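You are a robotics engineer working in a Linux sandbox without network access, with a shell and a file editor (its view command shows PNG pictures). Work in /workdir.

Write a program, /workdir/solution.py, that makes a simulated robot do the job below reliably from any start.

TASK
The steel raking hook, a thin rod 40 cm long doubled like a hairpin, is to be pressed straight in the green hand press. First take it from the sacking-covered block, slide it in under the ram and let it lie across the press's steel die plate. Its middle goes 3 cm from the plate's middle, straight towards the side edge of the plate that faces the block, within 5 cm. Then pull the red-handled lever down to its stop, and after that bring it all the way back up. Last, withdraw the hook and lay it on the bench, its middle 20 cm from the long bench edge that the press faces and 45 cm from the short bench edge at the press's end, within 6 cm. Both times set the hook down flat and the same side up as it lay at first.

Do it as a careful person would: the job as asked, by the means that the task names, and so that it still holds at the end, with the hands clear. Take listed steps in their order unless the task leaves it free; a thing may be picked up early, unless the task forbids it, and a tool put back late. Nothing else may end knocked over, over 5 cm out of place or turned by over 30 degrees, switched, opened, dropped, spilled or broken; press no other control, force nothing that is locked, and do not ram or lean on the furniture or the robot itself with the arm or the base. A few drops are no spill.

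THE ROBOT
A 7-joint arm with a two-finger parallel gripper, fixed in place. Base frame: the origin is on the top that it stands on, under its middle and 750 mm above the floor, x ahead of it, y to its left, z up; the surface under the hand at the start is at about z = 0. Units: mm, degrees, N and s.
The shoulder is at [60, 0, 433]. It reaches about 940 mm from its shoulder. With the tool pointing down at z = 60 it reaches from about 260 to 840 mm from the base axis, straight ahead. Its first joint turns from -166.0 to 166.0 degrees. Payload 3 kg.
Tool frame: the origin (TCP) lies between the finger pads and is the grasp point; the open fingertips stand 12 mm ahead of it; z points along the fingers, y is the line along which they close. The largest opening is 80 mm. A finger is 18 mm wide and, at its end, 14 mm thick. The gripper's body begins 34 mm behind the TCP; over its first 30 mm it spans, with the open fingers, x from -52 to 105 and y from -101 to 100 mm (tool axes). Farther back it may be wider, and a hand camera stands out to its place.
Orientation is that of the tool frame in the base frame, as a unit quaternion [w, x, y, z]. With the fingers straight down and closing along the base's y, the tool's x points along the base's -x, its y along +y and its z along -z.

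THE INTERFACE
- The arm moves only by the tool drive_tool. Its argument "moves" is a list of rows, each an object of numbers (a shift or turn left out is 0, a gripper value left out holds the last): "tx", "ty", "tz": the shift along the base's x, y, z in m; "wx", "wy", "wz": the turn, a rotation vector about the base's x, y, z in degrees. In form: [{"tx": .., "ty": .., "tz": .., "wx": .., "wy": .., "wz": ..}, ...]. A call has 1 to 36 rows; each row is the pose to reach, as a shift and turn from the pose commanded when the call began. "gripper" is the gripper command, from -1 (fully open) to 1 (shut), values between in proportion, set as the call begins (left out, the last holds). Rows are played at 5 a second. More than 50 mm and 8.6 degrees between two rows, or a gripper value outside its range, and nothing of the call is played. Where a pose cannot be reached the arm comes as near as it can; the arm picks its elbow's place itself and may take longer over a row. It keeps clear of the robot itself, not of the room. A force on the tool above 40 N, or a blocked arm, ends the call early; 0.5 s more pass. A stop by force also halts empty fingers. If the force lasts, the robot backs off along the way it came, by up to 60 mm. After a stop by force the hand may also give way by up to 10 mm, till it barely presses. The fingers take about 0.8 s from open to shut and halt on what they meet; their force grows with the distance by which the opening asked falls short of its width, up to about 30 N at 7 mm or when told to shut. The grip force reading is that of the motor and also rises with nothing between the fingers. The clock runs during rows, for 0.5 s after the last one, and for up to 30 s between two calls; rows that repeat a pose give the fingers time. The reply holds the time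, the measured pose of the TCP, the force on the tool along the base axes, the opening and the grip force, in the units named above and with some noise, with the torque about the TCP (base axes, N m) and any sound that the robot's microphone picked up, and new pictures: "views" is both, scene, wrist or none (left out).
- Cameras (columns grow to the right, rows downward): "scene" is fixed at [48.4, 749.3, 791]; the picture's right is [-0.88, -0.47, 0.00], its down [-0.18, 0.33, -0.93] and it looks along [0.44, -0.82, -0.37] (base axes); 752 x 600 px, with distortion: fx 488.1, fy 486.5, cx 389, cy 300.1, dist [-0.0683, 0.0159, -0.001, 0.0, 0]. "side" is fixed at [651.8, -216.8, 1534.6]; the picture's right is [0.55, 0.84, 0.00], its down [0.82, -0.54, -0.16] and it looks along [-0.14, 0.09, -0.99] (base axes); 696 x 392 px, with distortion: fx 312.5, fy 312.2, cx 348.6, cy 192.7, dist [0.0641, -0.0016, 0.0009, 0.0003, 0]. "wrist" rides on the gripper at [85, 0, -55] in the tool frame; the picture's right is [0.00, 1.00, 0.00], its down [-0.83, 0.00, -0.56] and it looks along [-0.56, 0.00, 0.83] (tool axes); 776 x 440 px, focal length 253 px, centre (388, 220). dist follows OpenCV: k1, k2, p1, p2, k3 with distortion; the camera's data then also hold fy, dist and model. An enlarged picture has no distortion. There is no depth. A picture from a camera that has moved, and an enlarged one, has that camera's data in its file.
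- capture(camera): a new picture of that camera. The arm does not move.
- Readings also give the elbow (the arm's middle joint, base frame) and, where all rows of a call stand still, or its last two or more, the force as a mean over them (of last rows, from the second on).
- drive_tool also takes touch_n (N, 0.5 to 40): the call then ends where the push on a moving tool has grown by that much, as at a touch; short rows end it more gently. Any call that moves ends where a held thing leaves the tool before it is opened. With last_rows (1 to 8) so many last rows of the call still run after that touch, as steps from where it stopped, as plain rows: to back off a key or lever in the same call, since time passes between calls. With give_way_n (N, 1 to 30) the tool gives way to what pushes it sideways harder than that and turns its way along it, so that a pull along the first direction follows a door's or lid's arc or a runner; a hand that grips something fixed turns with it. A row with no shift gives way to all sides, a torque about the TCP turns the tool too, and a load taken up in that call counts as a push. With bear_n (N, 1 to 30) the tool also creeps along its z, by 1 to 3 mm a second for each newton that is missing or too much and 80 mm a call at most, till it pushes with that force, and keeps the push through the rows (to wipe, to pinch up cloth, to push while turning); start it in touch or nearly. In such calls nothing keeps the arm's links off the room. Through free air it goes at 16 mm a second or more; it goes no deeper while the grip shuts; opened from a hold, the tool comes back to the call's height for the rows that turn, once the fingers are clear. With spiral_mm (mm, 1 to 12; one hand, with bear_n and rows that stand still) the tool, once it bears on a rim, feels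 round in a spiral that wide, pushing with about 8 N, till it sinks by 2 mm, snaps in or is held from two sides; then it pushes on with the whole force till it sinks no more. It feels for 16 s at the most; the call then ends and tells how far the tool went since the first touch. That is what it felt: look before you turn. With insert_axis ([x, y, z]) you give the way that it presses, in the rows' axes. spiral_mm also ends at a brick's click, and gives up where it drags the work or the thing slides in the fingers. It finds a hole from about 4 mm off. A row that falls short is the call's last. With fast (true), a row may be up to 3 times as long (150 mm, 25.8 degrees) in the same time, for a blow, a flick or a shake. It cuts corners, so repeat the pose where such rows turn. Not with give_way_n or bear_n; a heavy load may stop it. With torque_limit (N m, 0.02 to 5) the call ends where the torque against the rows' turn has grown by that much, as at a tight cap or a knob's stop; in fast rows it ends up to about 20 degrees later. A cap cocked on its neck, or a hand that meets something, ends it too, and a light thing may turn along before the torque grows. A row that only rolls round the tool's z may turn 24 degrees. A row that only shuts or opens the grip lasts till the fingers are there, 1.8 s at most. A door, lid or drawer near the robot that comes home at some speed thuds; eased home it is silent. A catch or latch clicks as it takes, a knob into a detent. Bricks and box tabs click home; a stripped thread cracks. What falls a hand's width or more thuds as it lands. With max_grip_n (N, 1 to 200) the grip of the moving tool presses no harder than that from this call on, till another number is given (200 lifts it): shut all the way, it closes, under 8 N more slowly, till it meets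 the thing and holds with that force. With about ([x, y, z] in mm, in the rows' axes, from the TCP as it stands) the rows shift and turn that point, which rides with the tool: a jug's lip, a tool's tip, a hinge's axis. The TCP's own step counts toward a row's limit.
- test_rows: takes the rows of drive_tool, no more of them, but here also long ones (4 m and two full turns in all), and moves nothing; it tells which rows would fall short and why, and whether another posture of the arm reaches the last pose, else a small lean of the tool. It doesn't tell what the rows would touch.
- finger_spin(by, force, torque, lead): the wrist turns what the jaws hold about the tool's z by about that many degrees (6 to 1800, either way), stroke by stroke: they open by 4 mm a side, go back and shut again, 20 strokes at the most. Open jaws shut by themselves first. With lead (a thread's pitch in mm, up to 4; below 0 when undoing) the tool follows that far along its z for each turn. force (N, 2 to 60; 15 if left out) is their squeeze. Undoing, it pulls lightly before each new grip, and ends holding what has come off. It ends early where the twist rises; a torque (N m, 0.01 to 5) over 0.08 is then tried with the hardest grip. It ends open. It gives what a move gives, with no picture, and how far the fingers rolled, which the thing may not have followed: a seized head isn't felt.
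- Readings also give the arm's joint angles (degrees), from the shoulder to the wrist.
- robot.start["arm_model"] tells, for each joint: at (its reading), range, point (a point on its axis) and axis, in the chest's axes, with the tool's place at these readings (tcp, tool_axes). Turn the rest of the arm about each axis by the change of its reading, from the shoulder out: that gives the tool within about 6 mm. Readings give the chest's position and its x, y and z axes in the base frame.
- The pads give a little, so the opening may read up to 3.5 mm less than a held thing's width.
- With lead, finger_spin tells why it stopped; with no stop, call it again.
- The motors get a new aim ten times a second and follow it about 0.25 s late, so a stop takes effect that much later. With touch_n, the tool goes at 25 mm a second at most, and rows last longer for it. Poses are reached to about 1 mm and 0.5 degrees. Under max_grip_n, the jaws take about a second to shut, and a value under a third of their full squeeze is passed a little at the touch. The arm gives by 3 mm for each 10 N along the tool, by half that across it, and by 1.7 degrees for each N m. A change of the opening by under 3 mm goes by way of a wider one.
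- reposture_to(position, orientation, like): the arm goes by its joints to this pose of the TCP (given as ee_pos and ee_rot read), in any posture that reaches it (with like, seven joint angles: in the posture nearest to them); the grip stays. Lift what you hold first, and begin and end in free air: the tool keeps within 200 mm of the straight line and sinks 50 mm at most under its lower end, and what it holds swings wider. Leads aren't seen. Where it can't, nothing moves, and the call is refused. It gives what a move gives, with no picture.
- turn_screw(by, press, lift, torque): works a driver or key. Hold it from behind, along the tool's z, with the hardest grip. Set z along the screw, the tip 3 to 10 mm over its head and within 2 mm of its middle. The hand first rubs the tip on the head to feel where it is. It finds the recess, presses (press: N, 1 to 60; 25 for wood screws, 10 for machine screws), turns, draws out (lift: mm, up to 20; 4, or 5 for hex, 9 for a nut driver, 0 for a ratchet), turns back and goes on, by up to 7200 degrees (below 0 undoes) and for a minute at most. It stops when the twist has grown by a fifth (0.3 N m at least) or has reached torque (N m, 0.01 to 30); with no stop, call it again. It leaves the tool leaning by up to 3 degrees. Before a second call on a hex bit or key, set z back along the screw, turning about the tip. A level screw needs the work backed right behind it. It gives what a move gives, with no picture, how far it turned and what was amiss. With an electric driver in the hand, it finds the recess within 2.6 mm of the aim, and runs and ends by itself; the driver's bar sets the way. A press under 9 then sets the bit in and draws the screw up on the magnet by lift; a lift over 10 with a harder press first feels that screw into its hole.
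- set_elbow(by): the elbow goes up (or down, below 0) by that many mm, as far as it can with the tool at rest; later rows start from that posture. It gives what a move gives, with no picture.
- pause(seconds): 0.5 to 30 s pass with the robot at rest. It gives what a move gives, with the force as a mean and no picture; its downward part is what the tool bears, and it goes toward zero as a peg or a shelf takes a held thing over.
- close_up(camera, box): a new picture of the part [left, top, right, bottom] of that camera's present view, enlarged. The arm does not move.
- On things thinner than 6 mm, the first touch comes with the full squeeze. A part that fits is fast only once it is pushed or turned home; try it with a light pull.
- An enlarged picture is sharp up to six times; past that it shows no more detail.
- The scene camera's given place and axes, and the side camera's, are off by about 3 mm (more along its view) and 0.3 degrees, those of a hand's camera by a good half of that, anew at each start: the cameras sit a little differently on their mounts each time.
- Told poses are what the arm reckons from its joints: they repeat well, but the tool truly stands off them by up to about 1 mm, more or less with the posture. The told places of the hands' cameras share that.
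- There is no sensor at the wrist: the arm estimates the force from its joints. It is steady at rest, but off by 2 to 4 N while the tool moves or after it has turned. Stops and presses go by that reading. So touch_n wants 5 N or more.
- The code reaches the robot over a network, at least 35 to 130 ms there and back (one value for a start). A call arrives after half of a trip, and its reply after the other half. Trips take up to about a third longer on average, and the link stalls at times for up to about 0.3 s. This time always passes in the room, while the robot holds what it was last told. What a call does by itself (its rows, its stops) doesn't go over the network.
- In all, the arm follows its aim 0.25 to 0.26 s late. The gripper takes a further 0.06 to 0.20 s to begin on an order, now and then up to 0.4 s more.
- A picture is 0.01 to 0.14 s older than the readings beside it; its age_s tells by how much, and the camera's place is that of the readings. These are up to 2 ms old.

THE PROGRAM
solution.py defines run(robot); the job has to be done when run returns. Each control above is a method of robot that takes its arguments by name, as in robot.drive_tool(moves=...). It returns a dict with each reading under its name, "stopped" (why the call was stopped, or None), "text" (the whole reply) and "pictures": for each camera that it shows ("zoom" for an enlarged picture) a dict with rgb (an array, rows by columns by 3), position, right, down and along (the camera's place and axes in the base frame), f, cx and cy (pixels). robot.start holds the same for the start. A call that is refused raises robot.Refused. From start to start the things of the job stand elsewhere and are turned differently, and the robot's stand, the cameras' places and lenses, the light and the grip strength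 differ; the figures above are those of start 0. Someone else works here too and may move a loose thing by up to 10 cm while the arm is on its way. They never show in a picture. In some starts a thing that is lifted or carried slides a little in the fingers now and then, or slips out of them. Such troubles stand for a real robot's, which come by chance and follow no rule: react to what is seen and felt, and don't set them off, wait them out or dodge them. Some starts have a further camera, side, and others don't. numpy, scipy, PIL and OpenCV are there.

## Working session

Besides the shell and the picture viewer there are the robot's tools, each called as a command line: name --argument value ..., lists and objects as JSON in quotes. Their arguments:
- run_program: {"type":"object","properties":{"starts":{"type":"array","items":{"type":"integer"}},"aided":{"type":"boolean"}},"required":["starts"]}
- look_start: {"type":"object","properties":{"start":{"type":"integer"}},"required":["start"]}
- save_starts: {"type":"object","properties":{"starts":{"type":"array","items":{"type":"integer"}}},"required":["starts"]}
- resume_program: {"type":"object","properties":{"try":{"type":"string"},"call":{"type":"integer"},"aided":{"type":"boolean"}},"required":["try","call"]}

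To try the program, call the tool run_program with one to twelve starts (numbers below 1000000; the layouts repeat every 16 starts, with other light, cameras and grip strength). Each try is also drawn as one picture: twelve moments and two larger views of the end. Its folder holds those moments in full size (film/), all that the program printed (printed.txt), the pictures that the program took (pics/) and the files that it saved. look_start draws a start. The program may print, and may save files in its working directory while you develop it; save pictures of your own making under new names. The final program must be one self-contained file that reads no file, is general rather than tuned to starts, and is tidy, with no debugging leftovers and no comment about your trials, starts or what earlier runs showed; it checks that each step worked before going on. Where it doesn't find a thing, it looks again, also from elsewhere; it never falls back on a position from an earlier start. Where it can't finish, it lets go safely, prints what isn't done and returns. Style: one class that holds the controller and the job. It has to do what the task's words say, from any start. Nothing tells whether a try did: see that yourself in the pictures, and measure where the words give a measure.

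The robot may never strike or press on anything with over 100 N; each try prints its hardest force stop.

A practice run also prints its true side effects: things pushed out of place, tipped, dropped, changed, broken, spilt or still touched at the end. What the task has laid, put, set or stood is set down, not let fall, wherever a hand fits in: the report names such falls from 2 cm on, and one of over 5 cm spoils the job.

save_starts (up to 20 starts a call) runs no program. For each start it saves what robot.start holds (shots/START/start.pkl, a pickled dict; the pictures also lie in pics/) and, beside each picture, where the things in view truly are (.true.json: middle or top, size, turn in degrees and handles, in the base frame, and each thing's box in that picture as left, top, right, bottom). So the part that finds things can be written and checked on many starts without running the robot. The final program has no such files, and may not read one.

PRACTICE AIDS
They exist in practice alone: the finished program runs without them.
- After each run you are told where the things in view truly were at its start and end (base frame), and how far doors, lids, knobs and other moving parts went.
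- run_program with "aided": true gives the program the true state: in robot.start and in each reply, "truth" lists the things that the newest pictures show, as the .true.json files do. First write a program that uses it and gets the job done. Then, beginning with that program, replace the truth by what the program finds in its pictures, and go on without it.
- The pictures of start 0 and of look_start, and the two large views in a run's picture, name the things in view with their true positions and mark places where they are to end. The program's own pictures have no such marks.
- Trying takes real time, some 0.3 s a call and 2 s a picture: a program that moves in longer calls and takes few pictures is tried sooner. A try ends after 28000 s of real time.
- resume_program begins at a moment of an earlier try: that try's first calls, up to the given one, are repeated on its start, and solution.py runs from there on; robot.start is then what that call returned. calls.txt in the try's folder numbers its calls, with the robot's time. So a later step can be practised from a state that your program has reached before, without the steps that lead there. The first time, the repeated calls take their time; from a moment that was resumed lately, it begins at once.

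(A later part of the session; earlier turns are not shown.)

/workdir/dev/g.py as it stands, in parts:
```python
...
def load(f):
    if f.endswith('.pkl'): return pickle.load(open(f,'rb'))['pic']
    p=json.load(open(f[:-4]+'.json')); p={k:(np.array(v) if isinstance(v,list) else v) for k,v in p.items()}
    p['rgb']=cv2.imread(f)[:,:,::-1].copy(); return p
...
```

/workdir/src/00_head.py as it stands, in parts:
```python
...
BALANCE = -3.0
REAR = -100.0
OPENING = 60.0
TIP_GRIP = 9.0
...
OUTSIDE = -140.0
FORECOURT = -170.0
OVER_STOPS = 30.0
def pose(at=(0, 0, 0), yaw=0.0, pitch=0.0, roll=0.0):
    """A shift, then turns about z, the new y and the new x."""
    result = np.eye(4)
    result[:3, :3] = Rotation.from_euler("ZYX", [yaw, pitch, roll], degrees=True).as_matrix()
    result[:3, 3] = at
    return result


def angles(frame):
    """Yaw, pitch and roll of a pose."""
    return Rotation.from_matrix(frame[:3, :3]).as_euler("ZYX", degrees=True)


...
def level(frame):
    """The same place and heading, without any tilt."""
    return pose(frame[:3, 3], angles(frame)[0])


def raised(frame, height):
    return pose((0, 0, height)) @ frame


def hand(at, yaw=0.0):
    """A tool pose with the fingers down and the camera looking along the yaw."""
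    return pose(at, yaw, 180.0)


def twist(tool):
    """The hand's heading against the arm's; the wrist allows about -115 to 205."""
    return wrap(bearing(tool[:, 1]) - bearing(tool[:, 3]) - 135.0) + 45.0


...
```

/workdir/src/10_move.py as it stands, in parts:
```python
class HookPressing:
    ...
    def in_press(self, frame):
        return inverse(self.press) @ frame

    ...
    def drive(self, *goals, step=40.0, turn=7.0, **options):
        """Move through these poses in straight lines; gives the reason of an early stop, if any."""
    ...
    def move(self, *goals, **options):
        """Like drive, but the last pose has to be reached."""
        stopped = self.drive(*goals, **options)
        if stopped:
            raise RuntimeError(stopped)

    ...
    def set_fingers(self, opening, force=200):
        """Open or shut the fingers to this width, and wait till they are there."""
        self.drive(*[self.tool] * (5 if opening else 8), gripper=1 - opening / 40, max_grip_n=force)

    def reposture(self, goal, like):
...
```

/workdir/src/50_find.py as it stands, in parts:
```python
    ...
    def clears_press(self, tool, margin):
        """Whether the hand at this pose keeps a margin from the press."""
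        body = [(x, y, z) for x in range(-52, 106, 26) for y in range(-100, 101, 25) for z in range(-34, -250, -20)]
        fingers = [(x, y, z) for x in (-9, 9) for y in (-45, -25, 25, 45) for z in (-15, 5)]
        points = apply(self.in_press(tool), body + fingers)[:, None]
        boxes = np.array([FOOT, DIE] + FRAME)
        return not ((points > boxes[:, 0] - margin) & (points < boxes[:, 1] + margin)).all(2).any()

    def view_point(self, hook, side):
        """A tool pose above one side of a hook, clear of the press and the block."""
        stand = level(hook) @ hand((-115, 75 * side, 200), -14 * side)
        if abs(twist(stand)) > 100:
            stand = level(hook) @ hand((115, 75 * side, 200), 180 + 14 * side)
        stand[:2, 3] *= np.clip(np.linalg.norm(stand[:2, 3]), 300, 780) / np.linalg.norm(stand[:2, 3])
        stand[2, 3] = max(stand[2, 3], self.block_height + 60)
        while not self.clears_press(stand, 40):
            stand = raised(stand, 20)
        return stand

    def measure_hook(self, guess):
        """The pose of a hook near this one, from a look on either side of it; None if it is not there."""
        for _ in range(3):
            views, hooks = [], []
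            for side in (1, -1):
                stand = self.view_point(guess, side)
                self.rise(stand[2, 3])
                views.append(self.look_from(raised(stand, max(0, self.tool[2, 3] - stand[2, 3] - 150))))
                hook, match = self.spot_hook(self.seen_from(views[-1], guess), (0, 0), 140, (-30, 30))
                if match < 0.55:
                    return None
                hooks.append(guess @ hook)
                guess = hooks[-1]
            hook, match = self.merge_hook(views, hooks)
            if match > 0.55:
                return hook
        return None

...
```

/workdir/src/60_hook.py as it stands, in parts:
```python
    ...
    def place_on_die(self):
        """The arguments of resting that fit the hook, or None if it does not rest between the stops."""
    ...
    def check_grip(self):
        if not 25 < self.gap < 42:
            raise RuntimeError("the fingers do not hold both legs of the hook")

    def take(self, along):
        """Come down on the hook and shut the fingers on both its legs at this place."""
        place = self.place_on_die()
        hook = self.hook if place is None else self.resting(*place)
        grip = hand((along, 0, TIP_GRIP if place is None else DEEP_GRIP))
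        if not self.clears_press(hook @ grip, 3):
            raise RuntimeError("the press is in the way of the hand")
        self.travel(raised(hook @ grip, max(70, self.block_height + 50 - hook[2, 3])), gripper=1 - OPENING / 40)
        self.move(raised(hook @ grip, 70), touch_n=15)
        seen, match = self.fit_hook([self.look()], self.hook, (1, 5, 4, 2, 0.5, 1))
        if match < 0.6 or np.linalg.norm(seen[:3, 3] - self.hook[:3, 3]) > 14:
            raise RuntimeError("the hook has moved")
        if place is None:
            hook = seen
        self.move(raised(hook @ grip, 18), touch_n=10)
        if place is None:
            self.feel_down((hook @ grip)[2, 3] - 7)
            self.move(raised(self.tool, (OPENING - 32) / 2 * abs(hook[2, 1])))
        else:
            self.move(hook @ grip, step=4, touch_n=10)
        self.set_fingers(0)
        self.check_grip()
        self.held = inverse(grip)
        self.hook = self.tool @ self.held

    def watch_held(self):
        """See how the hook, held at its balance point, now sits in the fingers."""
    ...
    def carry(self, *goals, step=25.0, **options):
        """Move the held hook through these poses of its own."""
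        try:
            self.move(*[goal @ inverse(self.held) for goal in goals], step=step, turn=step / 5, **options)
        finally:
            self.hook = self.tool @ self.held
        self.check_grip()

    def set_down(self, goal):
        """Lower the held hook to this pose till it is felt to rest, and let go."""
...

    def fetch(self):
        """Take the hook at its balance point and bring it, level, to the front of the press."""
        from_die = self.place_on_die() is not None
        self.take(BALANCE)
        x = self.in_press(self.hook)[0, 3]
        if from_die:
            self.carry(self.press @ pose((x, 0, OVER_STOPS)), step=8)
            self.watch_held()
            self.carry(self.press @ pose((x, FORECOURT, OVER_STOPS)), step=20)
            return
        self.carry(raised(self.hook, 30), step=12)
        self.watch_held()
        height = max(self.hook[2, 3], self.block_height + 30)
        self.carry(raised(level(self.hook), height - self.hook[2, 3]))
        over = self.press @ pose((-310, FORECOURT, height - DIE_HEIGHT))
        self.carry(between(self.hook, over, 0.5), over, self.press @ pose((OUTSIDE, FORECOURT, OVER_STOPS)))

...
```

```bash
cd /workdir && cut -c1-230 runs/013_start17/trace.txt | head -90; cat runs/013_start17/printed.txt
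```

```text
   press_guess [ 800. -243.   62.  -48.    0.    0.] 0.79 
   #1 drive 5.2 [593.2, -180.9, 740.0] gap 80.1 0.0 F [0.4, -2.1, 3.4] el 720 [ -4  14 -20  53   6 114  -5]  
   v01 look
   press_guess [ 800. -243.   62.  -48.    0.    0.] 0.78 
   #3 drive 9.6 [477.4, -168.4, 451.8] gap 80.1 0.0 F [2.0, 0.3, 5.5] el 757 [ -2 -19 -18 135  -6  63   7]  
   v02 look
   #5 drive 11.6 [544.9, -222.4, 292.5] gap 80.1 0.2 F [0.8, 0.1, 1.9] el 732 [ -3   9 -22 130   5  42 -18]  
   v03 look
   v04 zoom
   #8 drive 13.9 [630.0, -78.6, 292.3] gap 80.1 0.1 F [1.1, -1.6, 2.0] el 716 [ 10  16 -18 121   6  44  33]  
   v05 look
   v06 zoom
   fit_die [ 798.5 -249.4   62.2  -44.9   -0.     0. ] 0.69 
   fit_die [ 798.7 -249.    62.   -45.    -0.     0. ] 0.8 
find_bench_goal
   #11 drive 16.5 [478.8, -256.2, 462.0] gap 80.1 0.1 F [1.0, 0.3, 1.1] el 757 [  2 -13 -32 126  -7  65  39]  
   v07 look
   #13 drive 18.4 [516.6, -475.7, 391.4] gap 80.1 0.2 F [1.3, -0.4, 3.0] el 688 [-15  26 -38  95  17  66   3]  
   v08 look
   bench_edge (array([ 0., -1.]), np.float64(520.0))
   bench_edge (array([1., 0.]), np.float64(408.0))
   goal [ 542.5 -445.4    3.   -45.     0.     0. ]
find_hook
   #15 drive 20.5 [516.6, -474.3, 540.3] gap 80.1 0.0 F [1.9, -0.4, 1.7] el 700 [-16  23 -38  77  14  85   6]  
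   #16 drive 24.2 [392.7, 133.9, 559.5] gap 80.1 0.0 F [0.3, -2.5, 0.0] el 736 [ 24 -36  -1 134  -1  82   4]  
   v09 look
   spot_hook [580.6 243.5 193.2 -45.   -0.1  -0.1] 0.97 ([585.0, 250.0, 188.0], -43.0, 0)
   #18 drive 28.5 [552.5, 377.5, 409.8] gap 80.1 0.1 F [2.5, -0.1, 1.4] el 720 [ 23  14  16 104  -4  63 100]  
   v10 look
   spot_hook [-1.8  2.2 -5.1 -0.1  0.3 -0. ] 1.0 ([585.0, 250.0, 188.0], -43.0, 0)
   #20 drive 31.6 [446.7, 273.9, 388.3] gap 80.1 0.1 F [0.5, -0.2, 1.7] el 758 [ 20 -10  15 136   4  53  63]  
   v11 look
   spot_hook [ 0.6 -0.9  0.3  0.4  0.1  0.3] 1.0 ([585.0, 250.0, 188.0], -43.0, 0)
   merge_hook [580.9 245.8 187.2 -44.9  -0.4   0.3] 1.0 ([585.0, 250.0, 188.0], -43.0, 0)
fetch
take
   #22 drive 35.4 [578.9, 248.1, 265.9] gap 59.9 0.0 F [0.6, 0.0, 1.7] el 709 [ 16  18  10 122  -5  41  74]  
   #23 drive 36.1 [578.9, 248.1, 265.9] gap 59.9 0.1 F [0.1, -1.0, 0.0] el 710 [ 16  18  10 122  -5  40  74]  
   v12 look
   #25 drive 39.0 [578.2, 248.6, 214.1] gap 59.9 0.1 F [0.2, -0.8, 1.7] el 690 [ 17  24   9 122  -7  34  76]  
   #26 drive 41.7 [578.4, 248.4, 197.2] gap 59.9 0.1 F [0.8, 1.8, 1.9] el 683 [ 17  26   8 122  -8  32  76] stopped in row 11: the force on the tool changed by as much  
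   #27 drive 42.8 [578.5, 248.5, 197.2] gap 59.9 0.1 F [0.4, 0.8, 1.7] el 683 [ 17  26   8 122  -8  32  76] stopped in row 3: the force on the tool changed by as much a 
   #28 drive 43.6 [578.5, 248.5, 197.2] gap 59.9 0.2 F [0.5, -0.2, 1.4] el 683 [ 17  26   8 122  -8  32  76]  
   #29 drive 46.1 [578.6, 248.3, 197.3] gap 31.9 20.7 F [0.0, 0.5, -1.7] el 683 [ 17  26   9 122  -7  32  75]  
   #30 drive 47.3 [578.2, 248.4, 227.2] gap 13.4 0.0 F [-1.5, -0.3, -0.4] el 696 [ 16  22   9 122  -6  36  75]  
let_go
   #31 drive 48.0 [578.3, 248.5, 227.5] gap 0.0 16.5 F [2.3, -1.0, -0.8] el 696 [ 16  22   9 122  -6  36  75] stopped in row 1: the held thing left the tool; the commande 
   #32 drive 50.2 [578.2, 248.5, 227.3] gap 59.9 0.0 F [1.7, -1.3, -1.9] el 696 [ 16  22   9 122  -6  36  75]  
   #33 drive 51.0 [578.5, 248.3, 267.9] gap 59.9 0.1 F [0.8, -0.2, 0.1] el 711 [ 16  17  10 122  -5  40  74]  
find_hook
   #34 drive 52.3 [578.0, 248.2, 417.9] gap 59.9 0.0 F [1.6, 0.2, -1.4] el 741 [ 15   5  10 114  -1  60  71]  
   #35 drive 53.7 [552.1, 381.0, 418.5] gap 59.9 0.1 F [0.7, 1.0, 1.2] el 721 [ 24  14  15 103  -4  64  99]  
   v13 look
   spot_hook [  0.5  -2.  -29.9   0.1   0.4  -0.2] 1.0 ([584.0, 249.0, 188.0], -43.0, 0)
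   #37 drive 56.8 [444.4, 272.2, 387.5] gap 59.9 0.1 F [0.3, -0.7, 0.3] el 758 [ 21 -10  14 137   3  53  64]  
   v14 look
   spot_hook [ 0.4 -0.  -0.1  0.4  0.1  0.3] 1.0 ([584.0, 249.0, 188.0], -43.0, 0)
   merge_hook [579.7 244.3 188.2 -44.6  -0.4   0.3] 1.0 ([584.0, 249.0, 188.0], -43.0, 0)
fetch
take
   #39 drive 60.0 [578.6, 246.5, 267.5] gap 59.9 0.0 F [0.1, 0.6, 0.3] el 710 [ 17  17   9 122  -4  41  74]  
   #40 drive 60.8 [577.4, 246.0, 266.9] gap 59.9 0.0 F [1.0, 0.0, -2.4] el 711 [ 17  17   9 123  -5  40  73]  
   v15 look
   #42 drive 63.5 [577.3, 246.7, 214.1] gap 59.9 0.1 F [-0.3, 1.2, 1.7] el 691 [ 18  23   8 123  -6  34  74]  
   #43 drive 65.8 [577.6, 247.2, 197.4] gap 59.9 0.1 F [0.5, -3.4, 0.9] el 684 [ 18  25   7 123  -6  32  74] stopped in row 9: the force on the tool changed by as much a 
   #44 drive 67.0 [577.7, 247.4, 197.4] gap 59.9 0.0 F [0.2, 3.5, 0.6] el 684 [ 18  25   7 123  -6  32  74] stopped in row 3: the force on the tool changed by as much a 
   #45 drive 67.7 [577.7, 247.4, 197.5] gap 59.9 0.2 F [0.3, 3.1, 0.3] el 684 [ 18  25   7 123  -6  32  74]  
   #46 drive 70.3 [577.7, 247.3, 197.4] gap 31.9 20.9 F [0.2, 3.0, -0.5] el 684 [ 18  25   7 123  -6  32  74]  
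   #47 drive 71.5 [577.5, 247.1, 227.1] gap 31.9 20.8 F [-0.6, 3.5, -1.8] el 697 [ 18  22   8 123  -5  35  73]  
watch_held
   v16 look
   held [ 3.  -1.4 -9.  -0.2 -0.1 -0. ] at [578.7 244.  218.1 -44.7  -0.2   0.5] ([584.0, 248.0, 217.0], -43.0, 0)
   #49 drive 72.3 [577.7, 247.1, 227.6] gap 31.9 21.1 F [-1.1, 2.9, -3.7] el 696 [ 18  22   8 122  -5  36  73]  
   #50 drive 78.3 [578.2, -266.5, 100.2] gap 31.9 20.3 F [3.5, 2.3, -0.3] el 624 [-20  40  -6 116   9  25  12]  
rest_on_die
watch_held
   v17 look
   held [ 3.  -1.3 -9.  -0.2  0.5 -0. ] at [ 579.3 -269.6   91.2  -45.4    0.6   -0.6] ([584.0, -266.0, 90.0], -44.0, 1)
   #52 drive 80.5 [698.4, -147.3, 101.0] gap 31.9 20.2 F [-0.8, 2.1, 0.6] el 585 [ -8  48  -6 100   8  32  27]  
watch_held
   v18 look
   held [ 3.  -1.2 -9.  -0.2  0.5 -0. ] at [ 699.8 -150.3   92.   -44.9   -0.     0.6] ([705.0, -147.0, 91.0], -43.0, 0)
   #54 drive 82.8 [698.2, -145.8, 72.2] gap 31.9 20.9 F [0.9, 1.0, -2.2] el 569 [  2  51 -14 106   5  12  35]  
   #55 drive 84.8 [698.5, -145.8, 60.0] gap 31.9 20.8 F [-0.9, 2.2, 0.5] el 559 [  2  53 -13 105   5  11  35] stopped in row 6: the force on the tool changed by as much a 
   #56 drive 85.6 [698.5, -145.8, 60.0] gap 31.9 21.0 F [-1.4, -0.2, 1.8] el 559 [  2  53 -13 105   5  11  34]  
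   #57 drive 87.6 [697.4, -146.1, 57.9] gap 59.9 0.0 F [-1.2, 0.5, -1.3] el 558 [  2  53 -13 105   5  11  34]  
find_hook
   #58 drive 89.3 [697.8, -145.7, 251.9] gap 59.9 0.2 F [0.2, -2.5, 0.9] el 675 [  7  28 -20 114   1  27  35]  
   #59 drive 90.6 [672.8, -16.4, 252.8] gap 59.9 0.0 F [-0.5, -1.0, 0.7] el 686 [ 14  25 -16 113   9  43  52]  
   v19 look
load_press: the fingers do not hold both legs of the hook
hook lies across the die plate, 1 mm from its place
lever pulled to 82 degrees
hook lies on the bench, 1 mm from its place
done
```

```bash
cd /workdir && cut -c1-230 runs/013_start20/trace.txt | sed -n 30,260p; cat runs/013_start20/printed.txt; ls runs/013_start20
```

```text
   spot_hook [ 4.   0.5  4.6 -0.4  0.  -0.8] 0.97 ([457.0, 208.0, 188.0], -51.0, 0)
   #20 drive 36.5 [328.7, 249.9, 389.3] gap 79.9 0.0 F [0.0, -2.2, -0.4] el 744 [ 24 -31  19 154  11  56  73]  
   v11 look
   spot_hook [-4.6 -4.2 -0.7  0.5 -0.   0.2] 1.0 ([457.0, 208.0, 188.0], -51.0, 0)
   merge_hook [453.5 206.1 182.9 -52.5  -0.6   0.9] 0.86 ([457.0, 208.0, 188.0], -51.0, 0)
fetch
take
   #22 drive 39.3 [451.0, 208.4, 261.5] gap 60.1 0.0 F [-1.5, -0.1, 1.3] el 750 [ 11  -1  17 149   0  31  80]  
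   #23 drive 40.0 [451.8, 207.8, 262.6] gap 60.1 0.1 F [0.9, -0.2, -1.3] el 750 [ 11  -1  17 149   0  30  81]  
   v12 look
   #25 drive 42.9 [449.8, 207.8, 211.5] gap 60.1 0.2 F [1.3, 0.0, -0.3] el 736 [ 11   8  16 149  -7  23  86]  
   #26 drive 45.1 [450.3, 207.5, 197.2] gap 60.1 0.1 F [0.1, -0.2, 1.6] el 730 [ 12  10  15 149  -9  20  88] stopped in row 8: the force on the tool changed by as much a 
   #27 drive 46.2 [450.5, 207.6, 197.2] gap 60.1 0.0 F [-0.7, 1.0, -0.1] el 730 [ 12  10  15 149  -9  20  88] stopped in row 2: the force on the tool changed by as much a 
   #28 drive 46.9 [449.3, 207.7, 197.2] gap 60.1 0.2 F [0.0, -1.5, -1.1] el 730 [ 12  10  15 149  -9  20  88]  
   #29 drive 48.0 [446.4, 205.8, 197.7] gap 31.7 24.8 F [-0.3, -0.2, 0.4] el 731 [ 12  10  15 149  -8  22  87] stopped in row 1: the force on the tool passed its limit at  
   #30 drive 49.1 [445.9, 204.7, 227.7] gap 31.7 0.1 F [-0.9, -0.8, -2.1] el 742 [ 11   4  17 150  -4  26  84]  
watch_held
   v13 look
let_go
   #32 drive 52.4 [446.0, 205.3, 201.7] gap 31.7 0.3 F [0.4, -1.1, 1.3] el 733 [ 11   9  16 149  -8  22  86] stopped in row 12: the force on the tool changed by as much  
   #33 drive 53.8 [446.4, 205.3, 197.4] gap 32.7 2.2 F [0.2, 1.8, 1.9] el 731 [ 12  10  15 149  -8  22  87] stopped in row 4: the force on the tool changed by as much a 
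   #34 drive 55.0 [446.4, 205.3, 197.4] gap 32.7 3.1 F [0.9, -0.9, 0.0] el 731 [ 12  10  15 149  -8  22  87] stopped in row 2: the force on the tool changed by as much a 
   #35 drive 57.0 [446.4, 205.3, 197.4] gap 59.7 0.1 F [1.1, -1.5, -0.4] el 731 [ 12  10  15 149  -8  22  87]  
   #36 drive 57.9 [446.1, 205.3, 263.0] gap 59.7 0.1 F [1.0, -1.6, -1.6] el 751 [ 11  -2  17 149   0  32  81]  
find_hook
   #37 drive 59.3 [446.0, 205.1, 418.6] gap 59.7 0.0 F [1.1, -0.7, -2.0] el 758 [ 12 -19  16 140   5  58  76]  
   #38 drive 65.5 [577.9, 155.7, 418.5] gap 59.7 0.1 F [0.5, 1.0, -3.5] el 750 [  20    0   -3  121    0   60 -125]  
   v14 look
   spot_hook [  2.6   2.9 -30.5  -1.    0.2  -0.6] 0.91 ([452.0, 205.0, 188.0], -52.0, 0)
   #40 drive 73.0 [322.9, 251.0, 388.7] gap 59.7 0.0 F [0.0, -1.2, -1.2] el 736 [ 14 -34  29 154  19  57  69]  
   v15 look
   spot_hook [-2.9 -3.3 -0.9  0.5  0.3  0.2] 1.0 ([452.0, 205.0, 188.0], -52.0, 0)
   merge_hook [448.8 202.8 183.2 -53.4  -0.8   0.3] 0.89 ([452.0, 205.0, 188.0], -52.0, 0)
fetch
take
   #42 drive 76.4 [446.9, 204.2, 261.7] gap 59.7 0.0 F [0.0, 1.0, -0.6] el 751 [ -3  -1  31 149   0  32  82]  
   #43 drive 77.2 [446.8, 205.7, 261.9] gap 59.7 0.1 F [-0.2, -1.2, -0.5] el 751 [ -3  -2  31 150   0  31  82]  
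   v16 look
   #45 drive 79.8 [445.9, 205.0, 212.4] gap 59.7 0.1 F [1.1, -1.3, -0.5] el 737 [ -2   8  29 150 -11  23  89]  
   #46 drive 82.1 [445.5, 204.8, 197.1] gap 59.7 0.2 F [-0.7, 0.9, 1.2] el 731 [ -1  10  27 150 -15  21  92] stopped in row 9: the force on the tool changed by as much a 
   #47 drive 83.2 [445.5, 204.8, 197.2] gap 59.7 0.0 F [0.4, 0.6, -0.5] el 731 [ -1  10  27 150 -15  21  92] stopped in row 2: the force on the tool changed by as much a 
   #48 drive 83.9 [445.5, 204.8, 197.2] gap 59.7 0.0 F [0.2, 0.9, -0.1] el 731 [ -1  10  27 150 -15  21  92]  
   #49 drive 86.5 [445.5, 204.0, 197.5] gap 31.7 25.3 F [0.8, 0.2, 0.6] el 731 [ -1  10  27 150 -15  21  92]  
   #50 drive 87.7 [445.3, 204.3, 227.5] gap 31.7 25.0 F [0.8, -1.7, -1.9] el 742 [ -3   4  30 150  -7  25  86]  
watch_held
   v17 look
   held [ 3.  -1.7 -9.  -0.2 -0.1 -0. ] at [445.9 200.8 218.5 -53.6  -0.9   0.5] ([451.0, 204.0, 217.0], -52.0, 0)
   #52 drive 88.6 [445.5, 204.5, 227.0] gap 31.7 24.5 F [0.7, 0.3, -1.4] el 742 [ -3   5  30 150  -5  26  85]  
   #53 drive 94.3 [578.4, -267.1, 100.8] gap 31.7 25.4 F [-0.3, -1.0, -0.9] el 625 [-30  39   3 117  -4  24  20]  
rest_on_die
watch_held
   v18 look
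   held [ 3.  -1.6 -9.  -0.2  0.9 -0. ] at [ 579.4 -270.3   91.7  -45.3    0.9    0.2] ([584.0, -266.0, 91.0], -43.0, 1)
   #55 drive 96.6 [699.0, -146.7, 101.1] gap 31.7 25.6 F [-1.5, -1.4, -1.5] el 586 [-15  47   2 100  -4  32  35]  
watch_held
   v19 look
   held [ 3.  -1.3 -9.  -0.3  0.9 -0. ] at [ 700.3 -149.9   92.1  -44.9   -0.2   -0.3] ([704.0, -146.0, 91.0], -43.0, 1)
   #57 drive 98.8 [698.7, -145.3, 71.8] gap 31.7 24.8 F [0.9, -1.3, -2.3] el 572 [ -4  50  -9 106  -9  11  45]  
   #58 drive 100.7 [697.7, -145.9, 60.1] gap 31.7 24.6 F [0.8, 0.3, 3.0] el 563 [ -4  52  -9 106  -9  10  45] stopped in row 6: the force on the tool changed by as much a 
   #59 drive 101.9 [697.7, -145.9, 60.1] gap 31.7 25.2 F [-0.2, 0.0, 0.1] el 563 [ -4  52  -9 106  -9  10  45] stopped in row 1: the force on the tool changed by as much a 
   #60 drive 103.9 [697.7, -145.9, 60.1] gap 59.7 0.0 F [-0.6, -0.6, -0.7] el 563 [ -4  52  -9 106  -9  10  45]  
find_hook
   #61 drive 105.4 [697.4, -145.7, 252.1] gap 59.7 0.0 F [-0.5, -0.9, -1.8] el 678 [ -3  27 -10 114  -9  27  41]  
   #62 drive 106.8 [672.2, -16.4, 252.9] gap 59.7 0.1 F [0.1, -1.8, -2.4] el 688 [  3  24  -5 114   3  42  56]  
   v20 look
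   spot_hook [-0.6  0.3  0.5 -0.1  0.4 -0.3] 0.89 ([705.0, -147.0, 51.0], -43.0, 14)
   #64 drive 109.4 [566.2, -122.0, 251.7] gap 59.7 0.0 F [-0.1, 1.2, -3.1] el 726 [ -9  12  -4 134   2  35  16]  
   v21 look
   spot_hook [ 1.7 -0.1 -1.3  0.2  0.1  0.2] 1.0 ([705.0, -147.0, 51.0], -43.0, 14)
   merge_hook [ 700.1 -150.2   51.6  -44.9  -14.3   -0.6] 0.89 ([705.0, -147.0, 51.0], -43.0, 14)
slide_in
take
   #66 drive 111.7 [629.7, -79.8, 214.7] gap 59.7 0.1 F [-1.4, 0.5, -2.4] el 696 [  6  22 -13 130 -13  19  51]  
   #67 drive 116.8 [629.6, -81.0, 101.3] gap 59.7 0.1 F [1.2, -0.8, 3.3] el 628 [  6  39 -14 125 -12   6  53]  
   v22 look
   #69 drive 119.5 [630.4, -79.7, 49.1] gap 59.7 0.0 F [0.8, 1.7, -0.2] el 588 [  5  47 -13 121 -11   2  54]  
   #70 drive 121.0 [630.1, -80.4, 31.4] gap 59.7 0.1 F [0.5, -1.6, -0.9] el 574 [  5  50 -13 119 -11   1  54]  
   #71 drive 123.6 [629.8, -80.3, 31.8] gap 37.0 25.0 F [-0.4, -0.8, -1.3] el 575 [  5  50 -13 119 -11   1  54]  
   #72 drive 126.2 [628.3, -78.1, 71.9] gap 37.0 24.7 F [-0.4, 0.3, -2.8] el 609 [-14  43   5 117 -10  21  44]  
   #73 drive 131.3 [706.6, -157.4, 71.7] gap 37.0 24.5 F [-1.6, 0.7, 0.5] el 558 [-19  53   6  95  -8  33  36]  
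   #74 drive 133.3 [706.6, -157.4, 71.7] gap 60.1 0.0 F [-1.5, 0.1, 1.8] el 558 [-19  53   6  95  -8  33  36]  
find_hook
   #75 drive 135.5 [706.4, -157.1, 385.4] gap 60.1 0.2 F [0.0, 0.1, 0.8] el 693 [-20  23   7  94  -3  63  33]  
   #76 drive 136.8 [749.5, -94.1, 385.3] gap 60.1 0.1 F [-0.5, -1.2, 1.6] el 670 [-14  29   8  85  -4  67  54]  
   v23 look
   spot_hook [ 0.3  1.4 14.3 -0.2 -0.9  0.7] 0.86 ([782.0, -226.0, 65.0], -43.0, 0)
   #78 drive 139.4 [644.3, -198.5, 280.1] gap 60.1 0.0 F [-0.4, -1.7, 0.6] el 694 [-27  22   9 112  -4  46  15]  
   v24 look
   spot_hook [  0.9  -3.5 -11.6   0.3   0.4   0.4] 0.94 ([782.0, -226.0, 65.0], -43.0, 0)
   merge_hook [ 776.9 -229.6   66.9  -45.    -0.6    0.5] 0.77 ([782.0, -226.0, 65.0], -43.0, 0)
work_lever
   #80 drive 142.2 [557.7, -8.1, 322.0] gap 79.9 0.1 F [0.0, -1.5, -0.2] el 749 [-16   0  15 136   0  44  45]  
   #81 drive 144.4 [557.8, -8.7, 619.8] gap 79.9 0.1 F [-1.6, -0.5, 0.1] el 759 [-15 -11  12 103   2  88  42]  
   #82 repos 147.8 [716.4, 34.1, 627.9] gap 79.9 0.0 F [-0.4, 0.9, -1.0] el 747 [  10    1    6  116 -113   66  -72]  
   #83 drive 149.8 [889.9, -127.7, 579.5] gap 79.9 0.1 F [0.4, 3.4, -0.4] el 656 [  -2   32   -2   78 -120   47  -69]  
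   v25 look
   handle_is_up True
   #85 drive 151.9 [955.4, -188.8, 593.0] gap 79.9 0.1 F [1.2, 3.2, -1.5] el 553 [  -9   54    0   42 -112   36  -84]  
   #86 drive 156.2 [956.6, -186.9, 591.2] gap 30.0 15.0 F [4.1, 3.2, -0.4] el 551 [  -9   54    0   42 -112   36  -84]  
swing_lever
   #87 drive 174.7 [713.9, -429.8, 426.5] gap 30.7 15.8 F [2.6, 0.1, 3.5] el 672 [ -28   28   -2  101 -149   47   47] stopped in row 35: the force on the tool changed by as much  ['heard: thud']
   #88 drive 176.4 [713.7, -430.0, 425.7] gap 30.7 15.2 F [1.6, 4.5, 6.1] el 672 [ -28   28   -2  101 -150   48   48] stopped in row 3: the force on the tool changed by as much a 
   swing_lever 81.51757574859406
swing_lever
   #89 drive 195.0 [957.4, -187.8, 591.4] gap 30.0 13.1 F [5.1, -2.6, 2.2] el 546 [ -18   56   23   42 -126   43  -89] stopped in row 35: the force on the tool changed by as much  
   #90 drive 198.6 [958.1, -188.2, 592.4] gap 30.0 13.4 F [5.7, -0.3, 1.8] el 519 [ 14  70 -74  43 -39  17 -93] stopped in row 2: the force on the tool changed by as much a 
   swing_lever -0.34225443121578714
   #91 drive 201.2 [958.1, -188.3, 592.2] gap 79.5 0.0 F [0.0, 0.8, 0.2] el 518 [ 14  70 -74  43 -39  18 -93]  
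   #92 drive 202.8 [893.8, -125.8, 579.7] gap 79.5 0.0 F [0.3, 0.1, -2.2] el 539 [ 41  70 -90  78 -50   7 -76]  
   #93 drive 203.5 [890.0, -126.8, 578.9] gap 79.5 0.1 F [1.8, 2.1, -1.5] el 536 [ 42  72 -92  79 -50   5 -73]  
   v26 look
   handle_is_up True
   #95 drive 205.6 [715.9, 33.0, 628.4] gap 79.5 0.0 F [1.8, 0.7, -1.9] el 579 [  87   67 -107  117  -56    9  -78]  
   #96 repos 210.6 [557.8, -8.8, 619.6] gap 79.5 0.1 F [0.6, -2.3, 2.3] el 759 [-13 -11  11 103   2  88  42]  
find_hook
   #97 drive 212.8 [748.4, -94.9, 470.2] gap 79.5 0.1 F [-2.8, -2.9, 0.5] el 679 [-13  27   7  76  -4  78  53]  
   v27 look
   spot_hook [ 0.4 -0.1 -0.8  0.   0.3 -0.4] 0.63 ([782.0, -226.0, 65.0], -43.0, 0)
   #99 drive 215.0 [642.9, -202.1, 385.9] gap 79.5 0.0 F [-1.4, -2.2, 1.7] el 719 [-25  14   7 107  -2  59  12]  
   v28 look
   spot_hook [ 0.6 -0.4  2.3  0.1  0.1  0.4] 0.86 ([782.0, -226.0, 65.0], -43.0, 0)
   merge_hook [ 777.3 -230.    66.5  -45.    -0.3    0.9] 0.6 ([782.0, -226.0, 65.0], -43.0, 0)
slide_out
take
   #101 drive 217.7 [705.4, -157.7, 238.7] gap 59.7 0.1 F [-3.1, -1.0, 1.8] el 651 [-20  34   7 100  -5  47  34]  
   #102 drive 222.2 [706.0, -158.7, 140.9] gap 59.7 0.1 F [1.3, -0.9, 1.6] el 602 [-18  44   5  98  -6  38  35]  
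   v29 look
   #104 drive 225.0 [705.4, -158.9, 89.5] gap 59.7 0.1 F [1.2, 1.4, 1.1] el 571 [-19  50   5  96  -7  33  36]  
   #105 drive 226.5 [705.5, -158.2, 70.8] gap 59.7 0.0 F [-3.0, -0.8, -0.5] el 558 [-18  53   5  95  -7  32  36]  
   #106 drive 229.1 [705.3, -158.1, 70.5] gap 37.0 24.6 F [0.7, -0.4, -1.7] el 557 [-18  53   5  95  -7  33  36]  
   #107 drive 234.3 [628.8, -78.6, 72.3] gap 37.0 24.6 F [-1.7, 0.1, -1.5] el 610 [-12  43   4 117  -8  20  43]  
   #108 drive 237.4 [630.0, -80.3, 31.3] gap 37.0 25.0 F [-2.3, -0.2, 1.2] el 574 [  5  50 -13 119 -12   1  55]  
   #109 drive 239.2 [630.1, -80.3, 31.3] gap 60.1 0.0 F [-2.2, -0.2, 0.8] el 574 [  5  50 -13 119 -12   1  55]  
find_hook
   #110 drive 240.9 [629.7, -80.4, 250.3] gap 60.1 0.1 F [-0.6, 0.3, -1.9] el 711 [  5  17 -12 130 -14  23  51]  
   #111 drive 242.5 [672.1, -15.2, 250.2] gap 60.1 0.2 F [-2.9, -0.9, 0.2] el 687 [  4  24  -6 114   3  42  55]  
   v30 look
   spot_hook [ 0.2 -1.4  2.1 -0.3  0.3 -0.2] 0.89 ([704.0, -148.0, 51.0], -43.0, 14)
   #113 drive 244.9 [565.6, -123.2, 252.7] gap 60.1 0.1 F [-1.6, 0.3, 0.1] el 726 [ -8  12  -5 134   2  35  16]  
   v31 look
   spot_hook [ 1.7 -0.1 -0.   0.3  0.  -0.1] 0.97 ([704.0, -148.0, 51.0], -43.0, 14)
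   merge_hook [ 699.6 -151.3   52.4  -45.   -14.4   -0.6] 0.91 ([704.0, -148.0, 51.0], -43.0, 14)
fetch
take
   #115 drive 247.2 [695.4, -148.4, 238.5] gap 60.1 0.0 F [-2.5, -1.4, -0.1] el 672 [  0  29 -12 114  -5  27  40]  
   #116 drive 252.3 [696.1, -146.9, 125.2] gap 60.1 0.0 F [0.5, -0.5, 0.9] el 610 [ -2  43 -11 110  -4  16  40]  
   v32 look
   #118 drive 255.0 [696.3, -148.4, 74.7] gap 60.1 0.1 F [-1.2, 0.5, -0.5] el 574 [ -2  50 -10 107  -3  12  40]  
   #119 drive 256.6 [695.5, -147.4, 56.4] gap 60.1 0.1 F [-1.0, -0.7, 0.9] el 561 [ -3  53 -10 106  -3  11  40]  
   #120 drive 259.1 [695.5, -147.4, 56.2] gap 32.3 25.3 F [-0.1, 0.1, 0.7] el 560 [ -3  53 -10 106  -3  11  40]  
   #121 drive 261.5 [697.1, -147.5, 98.1] gap 32.3 24.6 F [-0.5, -1.3, -2.9] el 584 [-12  48  -1 100   1  32  31]  
watch_held
   v33 look
   held [ 3.  -1.1 -6.   0.  -0.2 -0. ] at [ 698.5 -150.4   92.1  -44.7   -0.3    0.2] ([704.0, -148.0, 92.0], -43.0, 0)
   #123 drive 264.0 [578.4, -267.0, 97.7] gap 32.3 24.6 F [0.1, 1.7, -0.8] el 623 [-27  40   0 117   0  24  18]  
lay_on_bench
   #124 drive 266.9 [545.2, -445.4, 43.5] gap 32.3 25.0 F [0.6, 2.0, -0.6] el 542 [-42  56  -1  94   1  30   2]  
watch_held
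   v34 look
   held [ 3.  -1.7 -6.   0.1 -0.3 -0. ] at [ 546.1 -448.7   37.5  -44.9   -0.2   -0.2] ([552.0, -446.0, 37.0], -43.0, 0)
   #126 drive 268.2 [545.4, -445.4, 20.8] gap 32.3 25.5 F [-0.3, 0.9, -1.0] el 524 [-42  59  -1  92   1  29   2]  
   #127 drive 270.0 [545.9, -445.6, 12.6] gap 32.3 25.1 F [-1.9, 0.9, 1.3] el 517 [-42  60  -1  91   1  29   2] stopped in row 6: the force on the tool changed by as much a 
   #128 drive 271.1 [545.9, -445.6, 12.6] gap 32.3 25.3 F [0.6, 1.6, -0.4] el 517 [-42  60  -1  91   1  29   2] stopped in row 2: the force on the tool changed by as much a 
   #129 drive 273.0 [545.9, -445.6, 12.6] gap 60.1 0.0 F [0.5, -0.7, -0.5] el 517 [-42  60  -1  91   1  29   2]  
find_hook
   #130 drive 274.9 [545.9, -445.2, 242.9] gap 60.1 0.1 F [1.1, 0.1, -2.1] el 656 [-41  32  -2 102   2  47   1]  
   #131 drive 276.3 [518.5, -314.6, 243.3] gap 60.1 0.1 F [0.7, -0.8, -1.1] el 710 [-31  17  -4 126   1  36  24]  
   v35 look
   spot_hook [-0.2  0.3 -1.6 -0.1  0.1 -0.2] 1.0 ([552.0, -446.0, 3.0], -43.0, 0)
   #133 drive 279.1 [411.9, -420.5, 242.9] gap 60.1 0.1 F [2.5, -0.2, -1.8] el 713 [-46  17  -4 128   2  36 -20]  
   v36 look
   spot_hook [ 2.2 -0.2 -0.5  0.4  0.   0.3] 1.0 ([552.0, -446.0, 3.0], -43.0, 0)
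   merge_hook [ 547.  -449.     4.4  -44.9   -0.5   -0. ] 0.97 ([552.0, -446.0, 3.0], -43.0, 0)
load_press: the hook hangs askew in the fingers
hook lies across the die plate, 1 mm from its place
lever pulled to 82 degrees
hook lies on the bench, 2 mm from its place
done
calls.txt
film
film.png
pics
printed.txt
solution.py
trace.txt
v01.pkl
v02.pkl
v03.pkl
v04.pkl
v05.pkl
v06.pkl
v07.pkl
v08.pkl
v09.pkl
v10.pkl
v11.pkl
v12.pkl
v13.pkl
v14.pkl
v15.pkl
v16.pkl
v17.pkl
v18.pkl
v19.pkl
v20.pkl
v21.pkl
v22.pkl
v23.pkl
v24.pkl
v25.pkl
v26.pkl
v27.pkl
v28.pkl
v29.pkl
v30.pkl
v31.pkl
v32.pkl
v33.pkl
v34.pkl
v35.pkl
v36.pkl
```

```bash
cd /workdir && for r in 002_start0 003_start0 004_start0 005_start0 006_start0 008_start0 009_start0 010_start0; do echo "== $r"; head -c 700 runs/$r/printed.txt; done; python - <<'E'
import json,glob,pickle
s=pickle.load(open(glob.glob('shots/0/start.pkl')[0],'rb'))
for j in s['arm_model']['joints'] if isinstance(s['arm_model'],dict) and 'joints' in s['arm_model'] else [s['arm_model']]: print(j)
for t in json.load(open(glob.glob('shots/0/pics/*scene*.true.json')[0])): print(t)
E
```

```text
== 002_start0
2.8 [471.0, 199.4, 447.8] err 0.5 0.2 F [0.9, -0.2, 1.7] T [-0.13, -0.1, 0.09] gap 80.0 0.1 q [5.2, -10.1, 17.8, 125.0, 7.8, 76.3, 19.9] None
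t: 2.8
ee_pos: [471.0, 199.4, 447.8]
ee_rot: [-0.107, 0.001, 0.994, -0.002]
force: [0.9, -0.2, 1.7]
torque: [-0.13, -0.1, 0.09]
finger_gap: 80.0
grip_force: 0.1
joint angles: [5.2, -10.1, 17.8, 125.0, 7.8, 76.3, 19.9]
elbow: [79.8, 27.0, 758.0]
joints allow a turn about the tool's z of: [100.0, -230.0]
chest position: [0.1, 0.2, 433.0]
chest axes: [[1.0, 0.0, 0.0], [0.0, 1.0, 0.0], [0.0, 0.0, 1.0]]
5.1 [584.9, -62.8, 350.6] err 0.9 0.4 F [0.8, 1.5, -0.6] T [-0.16, -0.05, 0.03] gap 80.0 0.1 q [-18.1, -3.5, 10.8, 142.9, -33.1, 20.3, 56.5] None
t: 5.1
ee_== 003_start0
{'name': 'raking hook', 'centre': [532.0, 199.0, 188.0], 'size': [397.0, 43.0, 7.0], 'yaw': -24.0, 'tilt': 0, 'foot_top_z': [184.0, 191.0]}
3.4 [439.3, 237.1, 307.7] err 0.4 0.3 F [1.1, -1.4, 0.8] T [0.22, -0.03, 0.07] gap 60.0 0.1 q [-3.1, -7.2, 35.6, 145.7, 6.2, 40.5, 52.6] None
4.8 [438.7, 237.0, 213.1] err 0.7 0.6 F [0.9, -0.7, 2.0] T [0.2, 0.02, 0.1] gap 60.0 0.1 q [-3.1, 9.3, 33.2, 147.7, -11.6, 24.6, 65.9] None
6.9 [439.6, 236.7, 197.2] err 7.2 0.3 F [-0.2, -0.8, 0.7] T [-0.08, -0.04, 0.07] gap 60.0 0.1 q [-1.3, 12.4, 30.6, 146.9, -16.5, 23.4, 69.0] stopped in row 7: the force on the tool changed by as much as was asked; the commanded pose now lies on the row's line, as far along as t== 004_start0
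{'name': 'raking hook', 'centre': [532.0, 199.0, 188.0], 'size': [397.0, 43.0, 7.0], 'yaw': -24.0, 'tilt': 0, 'foot_top_z': [184.0, 191.0]}
s -25 0 [508.7 205.5 197.2] 32.8 29.7
   [224.0, 230.0] 32.8
   [224.0, 231.0] 32.8 [0.5, -0.6, -0.9]
   {'name': 'raking hook', 'centre': [533.0, 200.0, 227.0], 'size': [397.0, 43.0, 7.0], 'yaw': -24.0, 'tilt': 0, 'foot_top_z': [224.0, 231.0]} 32.8
   {'name': 'raking hook', 'centre': [533.0, 199.0, 188.0], 'size': [397.0, 43.0, 7.0], 'yaw': -24.0, 'tilt': 0, 'foot_top_z': [184.0, 191.0]}
s -40 0 [495.7 212.7 197.3] 33.6 30.8
   [223.0, 232.0] 33.6
   [219.0, 234.0] 33.6 [-1.0, 0.5, -1.7]
   {'name': 'raking hook', 'centre': [533.0, 200.0, 226.0], 'size== 005_start0
[ 0.  0. -1.]
5.4 [700.5, -148.5, 85.0] err 0.7 0.3 F [1.0, 1.0, 0.3] T [0.0, -0.01, 0.12] gap 32.2 0.1 q [-13.2, 50.0, 0.2, 97.6, -0.5, 32.5, 32.6] None
7.5 [715.6, -163.8, 84.9] err 47.8 0.3 F [0.3, -1.2, 0.8] T [0.05, 0.02, 0.03] gap 32.2 0.0 q [-14.1, 52.5, 0.1, 92.7, -0.4, 34.8, 31.6] stopped in row 8: the force on the tool changed by as much as was asked; the commanded pose now lies on the row's line, as far along as the tool got
touch [-117.80398975   -0.14142136   84.9       ]
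8.6 [657.8, -105.8, 85.2] err 0.4 0.7 F [1.8, -1.5, 0.7] T [0.07, 0.1, -0.02] gap 32.2 0.0 q [-10.3, 43.9, 0.2, 110.8, -0.3, 24.7, 34.8] None
[ 0.14701577 -0.14701577 -0.9781476 ]
11.8 [700.6, -147.6, 84.9] err== 006_start0
s -80 1 0 197.3 4.0 29.9 [221.0, 233.0] [202.0, 237.0] 11 4.0
s -90 1 0 197.1 4.0 30.5 [204.0, 237.0] [169.0, 246.0] 29 4.0
s -60 1 6 198.0 4.0 29.8 [223.0, 231.0] [223.0, 231.0] 1 4.0
s -75 1 6 197.9 4.0 30.0 [223.0, 231.0] [218.0, 233.0] 2 4.0
s -60 1 12 198.5 4.0 29.8 [166.0, 254.0] [161.0, 251.0] 44 4.0
s -75 1 12 198.6 4.0 29.7 [166.0, 251.0] [162.0, 248.0] 42 4.0
s -35 0 12 198.6 33.2 29.5 [223.0, 231.0] [222.0, 232.0] 1 33.2
s -45 0 12 198.9 33.6 30.2 [223.0, 232.0] [217.0, 236.0] 2 33.8
s -35 0 18 199.4 33.2 30.1 [222.0, 231.0] [221.0, 233.0] 1 33.2
s -45 0 18 199.5 33.6 30.5 [224.0, 231.0] [216.0, 237.0] 2 33.6
== 008_start0
-45 17 z 199.2 gap 33.6 29.9 tilt 1 237.0 33.6 tilt 3 235.0 33.6 None
-55 17 z 199.0 gap 34.2 30.0 tilt 15 222.0 34.2 tilt 15 222.0 34.2 None
-70 17 z 199.3 gap 35.0 30.0 tilt 14 219.0 35.0 tilt 14 220.0 35.0 None
-45 21 z 199.5 gap 33.6 30.2 tilt 1 237.0 33.6 tilt 16 224.0 33.8 None
-45 24 z 199.8 gap 33.6 29.3 tilt 1 236.0 33.6 tilt 16 225.0 33.6 None
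touch 17 [-97.2   0.6  75.8]
touch 17 [-1.024e+02 -1.000e-01  1.001e+02]
touch 20 [-93.7  -0.1  75.1]
touch 20 [-99.4   0.  101. ]
== 009_start0
load_press: the arm does not reach its goal
let_go: row 1 steps farther than a row can; nothing moved
load_press: the arm does not reach its goal
let_go: row 1 steps farther than a row can; nothing moved
load_press: the arm does not reach its goal
let_go: row 1 steps farther than a row can; nothing moved
load_press: the arm does not reach its goal
let_go: row 1 steps farther than a row can; nothing moved
load_press: the arm does not reach its goal
let_go: row 1 steps farther than a row can; nothing moved
load_press: the arm does not reach its goal
let_go: row 1 steps farther than a row can; nothing moved
not done: lay the hook across the die plate; pull the lever down and bring it back up; l== 010_start0
hook lies across the die plate, 1 mm from its place
lever pulled to 82 degrees
hook lies on the bench, 6 mm from its place
done
{'at': [5.63, -29.37, 13.07, 83.47, 7.81, 125.06, 21.61], 'range': [[-164.0, 164.0], [-99.0, 99.0], [-164.0, 164.0], [6.0, 174.0], [-164.0, 164.0], [-33.0, 179.0], [-209.0, 119.0]], 'point': [[60.0, 0.0, 0.0], [60.0, 0.0, 0.0], [-94.3, -15.2, 275.4], [-26.4, 10.2, 314.8], [218.4, 119.0, 602.1], [218.4, 119.0, 602.1], [300.1, 151.3, 495.0]], 'axis': [[0.0, 0.0, 1.0], [-0.0981, 0.9952, 0.0], [-0.4882, -0.0481, 0.8714], [-0.2918, 0.95, -0.111], [0.7617, 0.301, 0.5738], [-0.3677, 0.93, 0.0004], [-0.0009, 0.0, -1.0]], 'slides': [False, False, False, False, False, False, False], 'tcp': [300.0, 151.3, 395.0], 'tool_axes': [[-1.0, 0.0006, 0.0009], [0.0006, 1.0, 0.0], [-0.0009, 0.0, -1.0]]}
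time_s
things
```

View /workdir/start0/pics/000_scene.png

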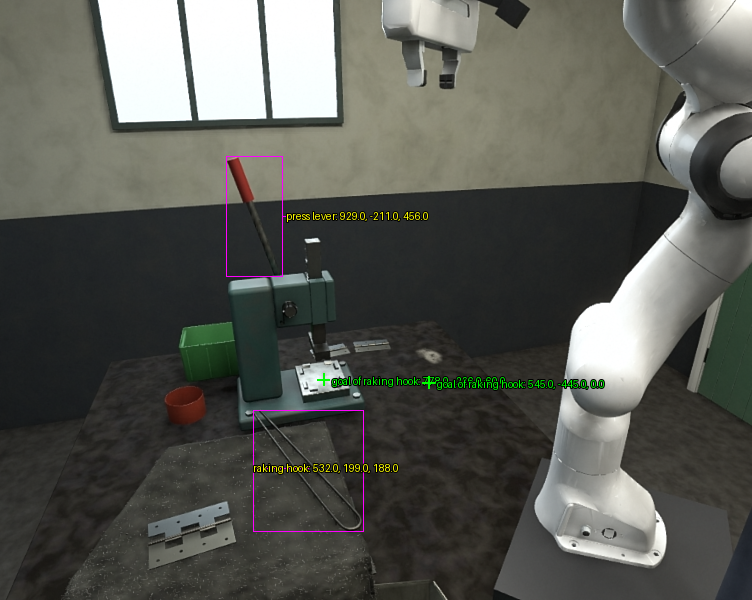

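```bash
cd /workdir && cp -r src old/src_013 && python - <<'E'
import re
def sub(f,a,b):
    s=open(f).read(); assert s.count(a)==1,(f,a,s.count(a)); open(f,'w').write(s.replace(a,b))
sub('src/10_move.py','''        self.drive(*[self.tool] * (5 if opening else 8), gripper=1 - opening / 40, max_grip_n=force)
''','''        for _ in range(3):
            if not self.drive(*[self.tool] * (5 if opening else 8), gripper=1 - opening / 40, max_grip_n=force):
                break
''')
sub('src/50_find.py','if abs(twist(stand)) > 100:','if not -100 < twist(stand) < 190:')
sub('src/60_hook.py','if not 25 < self.gap < 42:','if not 25 < self.gap < 42 or self.state["grip_force"] < 5:')
sub('src/60_hook.py','self.move(raised(self.tool, (OPENING - 32) / 2 * abs(hook[2, 1])))','self.move(raised(self.tool, 0.3 + (OPENING - 32) / 2 * abs(hook[2, 1])))')
sub('src/60_hook.py','''        from_die = self.place_on_die() is not None
        self.take(BALANCE)
        x = self.in_press(self.hook)[0, 3]
        if from_die:
            self.carry(self.press @ pose((x, 0, OVER_STOPS)), step=8)
            self.watch_held()
            self.carry(self.press @ pose((x, FORECOURT, OVER_STOPS)), step=20)
            return
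''','''        self.take(BALANCE)
        x, y, z = self.in_press(self.hook)[:3, 3]
        if x > -280 and y < 100 and z < OVER_STOPS:
            self.carry(self.press @ pose((x, y, OVER_STOPS), angles(self.in_press(self.hook))[0]), step=8)
            self.watch_held()
            self.carry(self.press @ pose((min(x, OUTSIDE), FORECOURT, OVER_STOPS)), step=20)
            return
''')
sub('src/60_hook.py','''    def fetch(self):''','''    def within_grasp(self, hook, along, margin=4):
        return self.clears_press(hook @ hand((along, 0, TIP_GRIP)), margin)

    def pull_clear(self):
        """Draw a hook that lies too near the press for the hand back along its own length."""
        along = next((along for along in (-70, REAR, -130, -160) if self.within_grasp(self.hook, along)), REAR)
        self.take(along)
        goal = raised(self.hook, 2)
        while not self.within_grasp(goal, BALANCE, 20):
            goal = pose(-10 * level(goal)[:3, 0]) @ goal
        self.carry(goal, step=5, touch_n=15)
        self.set_down(raised(goal, -2), 2)

    def fetch(self):''')
E
sed -n 1,200p src/60_hook.py | grep -n "set_down" 
```

```text
75:    def set_down(self, goal):
99:        self.set_down(raised(goal, -2), 2)
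122:        self.set_down(self.resting(OUTSIDE))
142:        self.set_down(goal)
```

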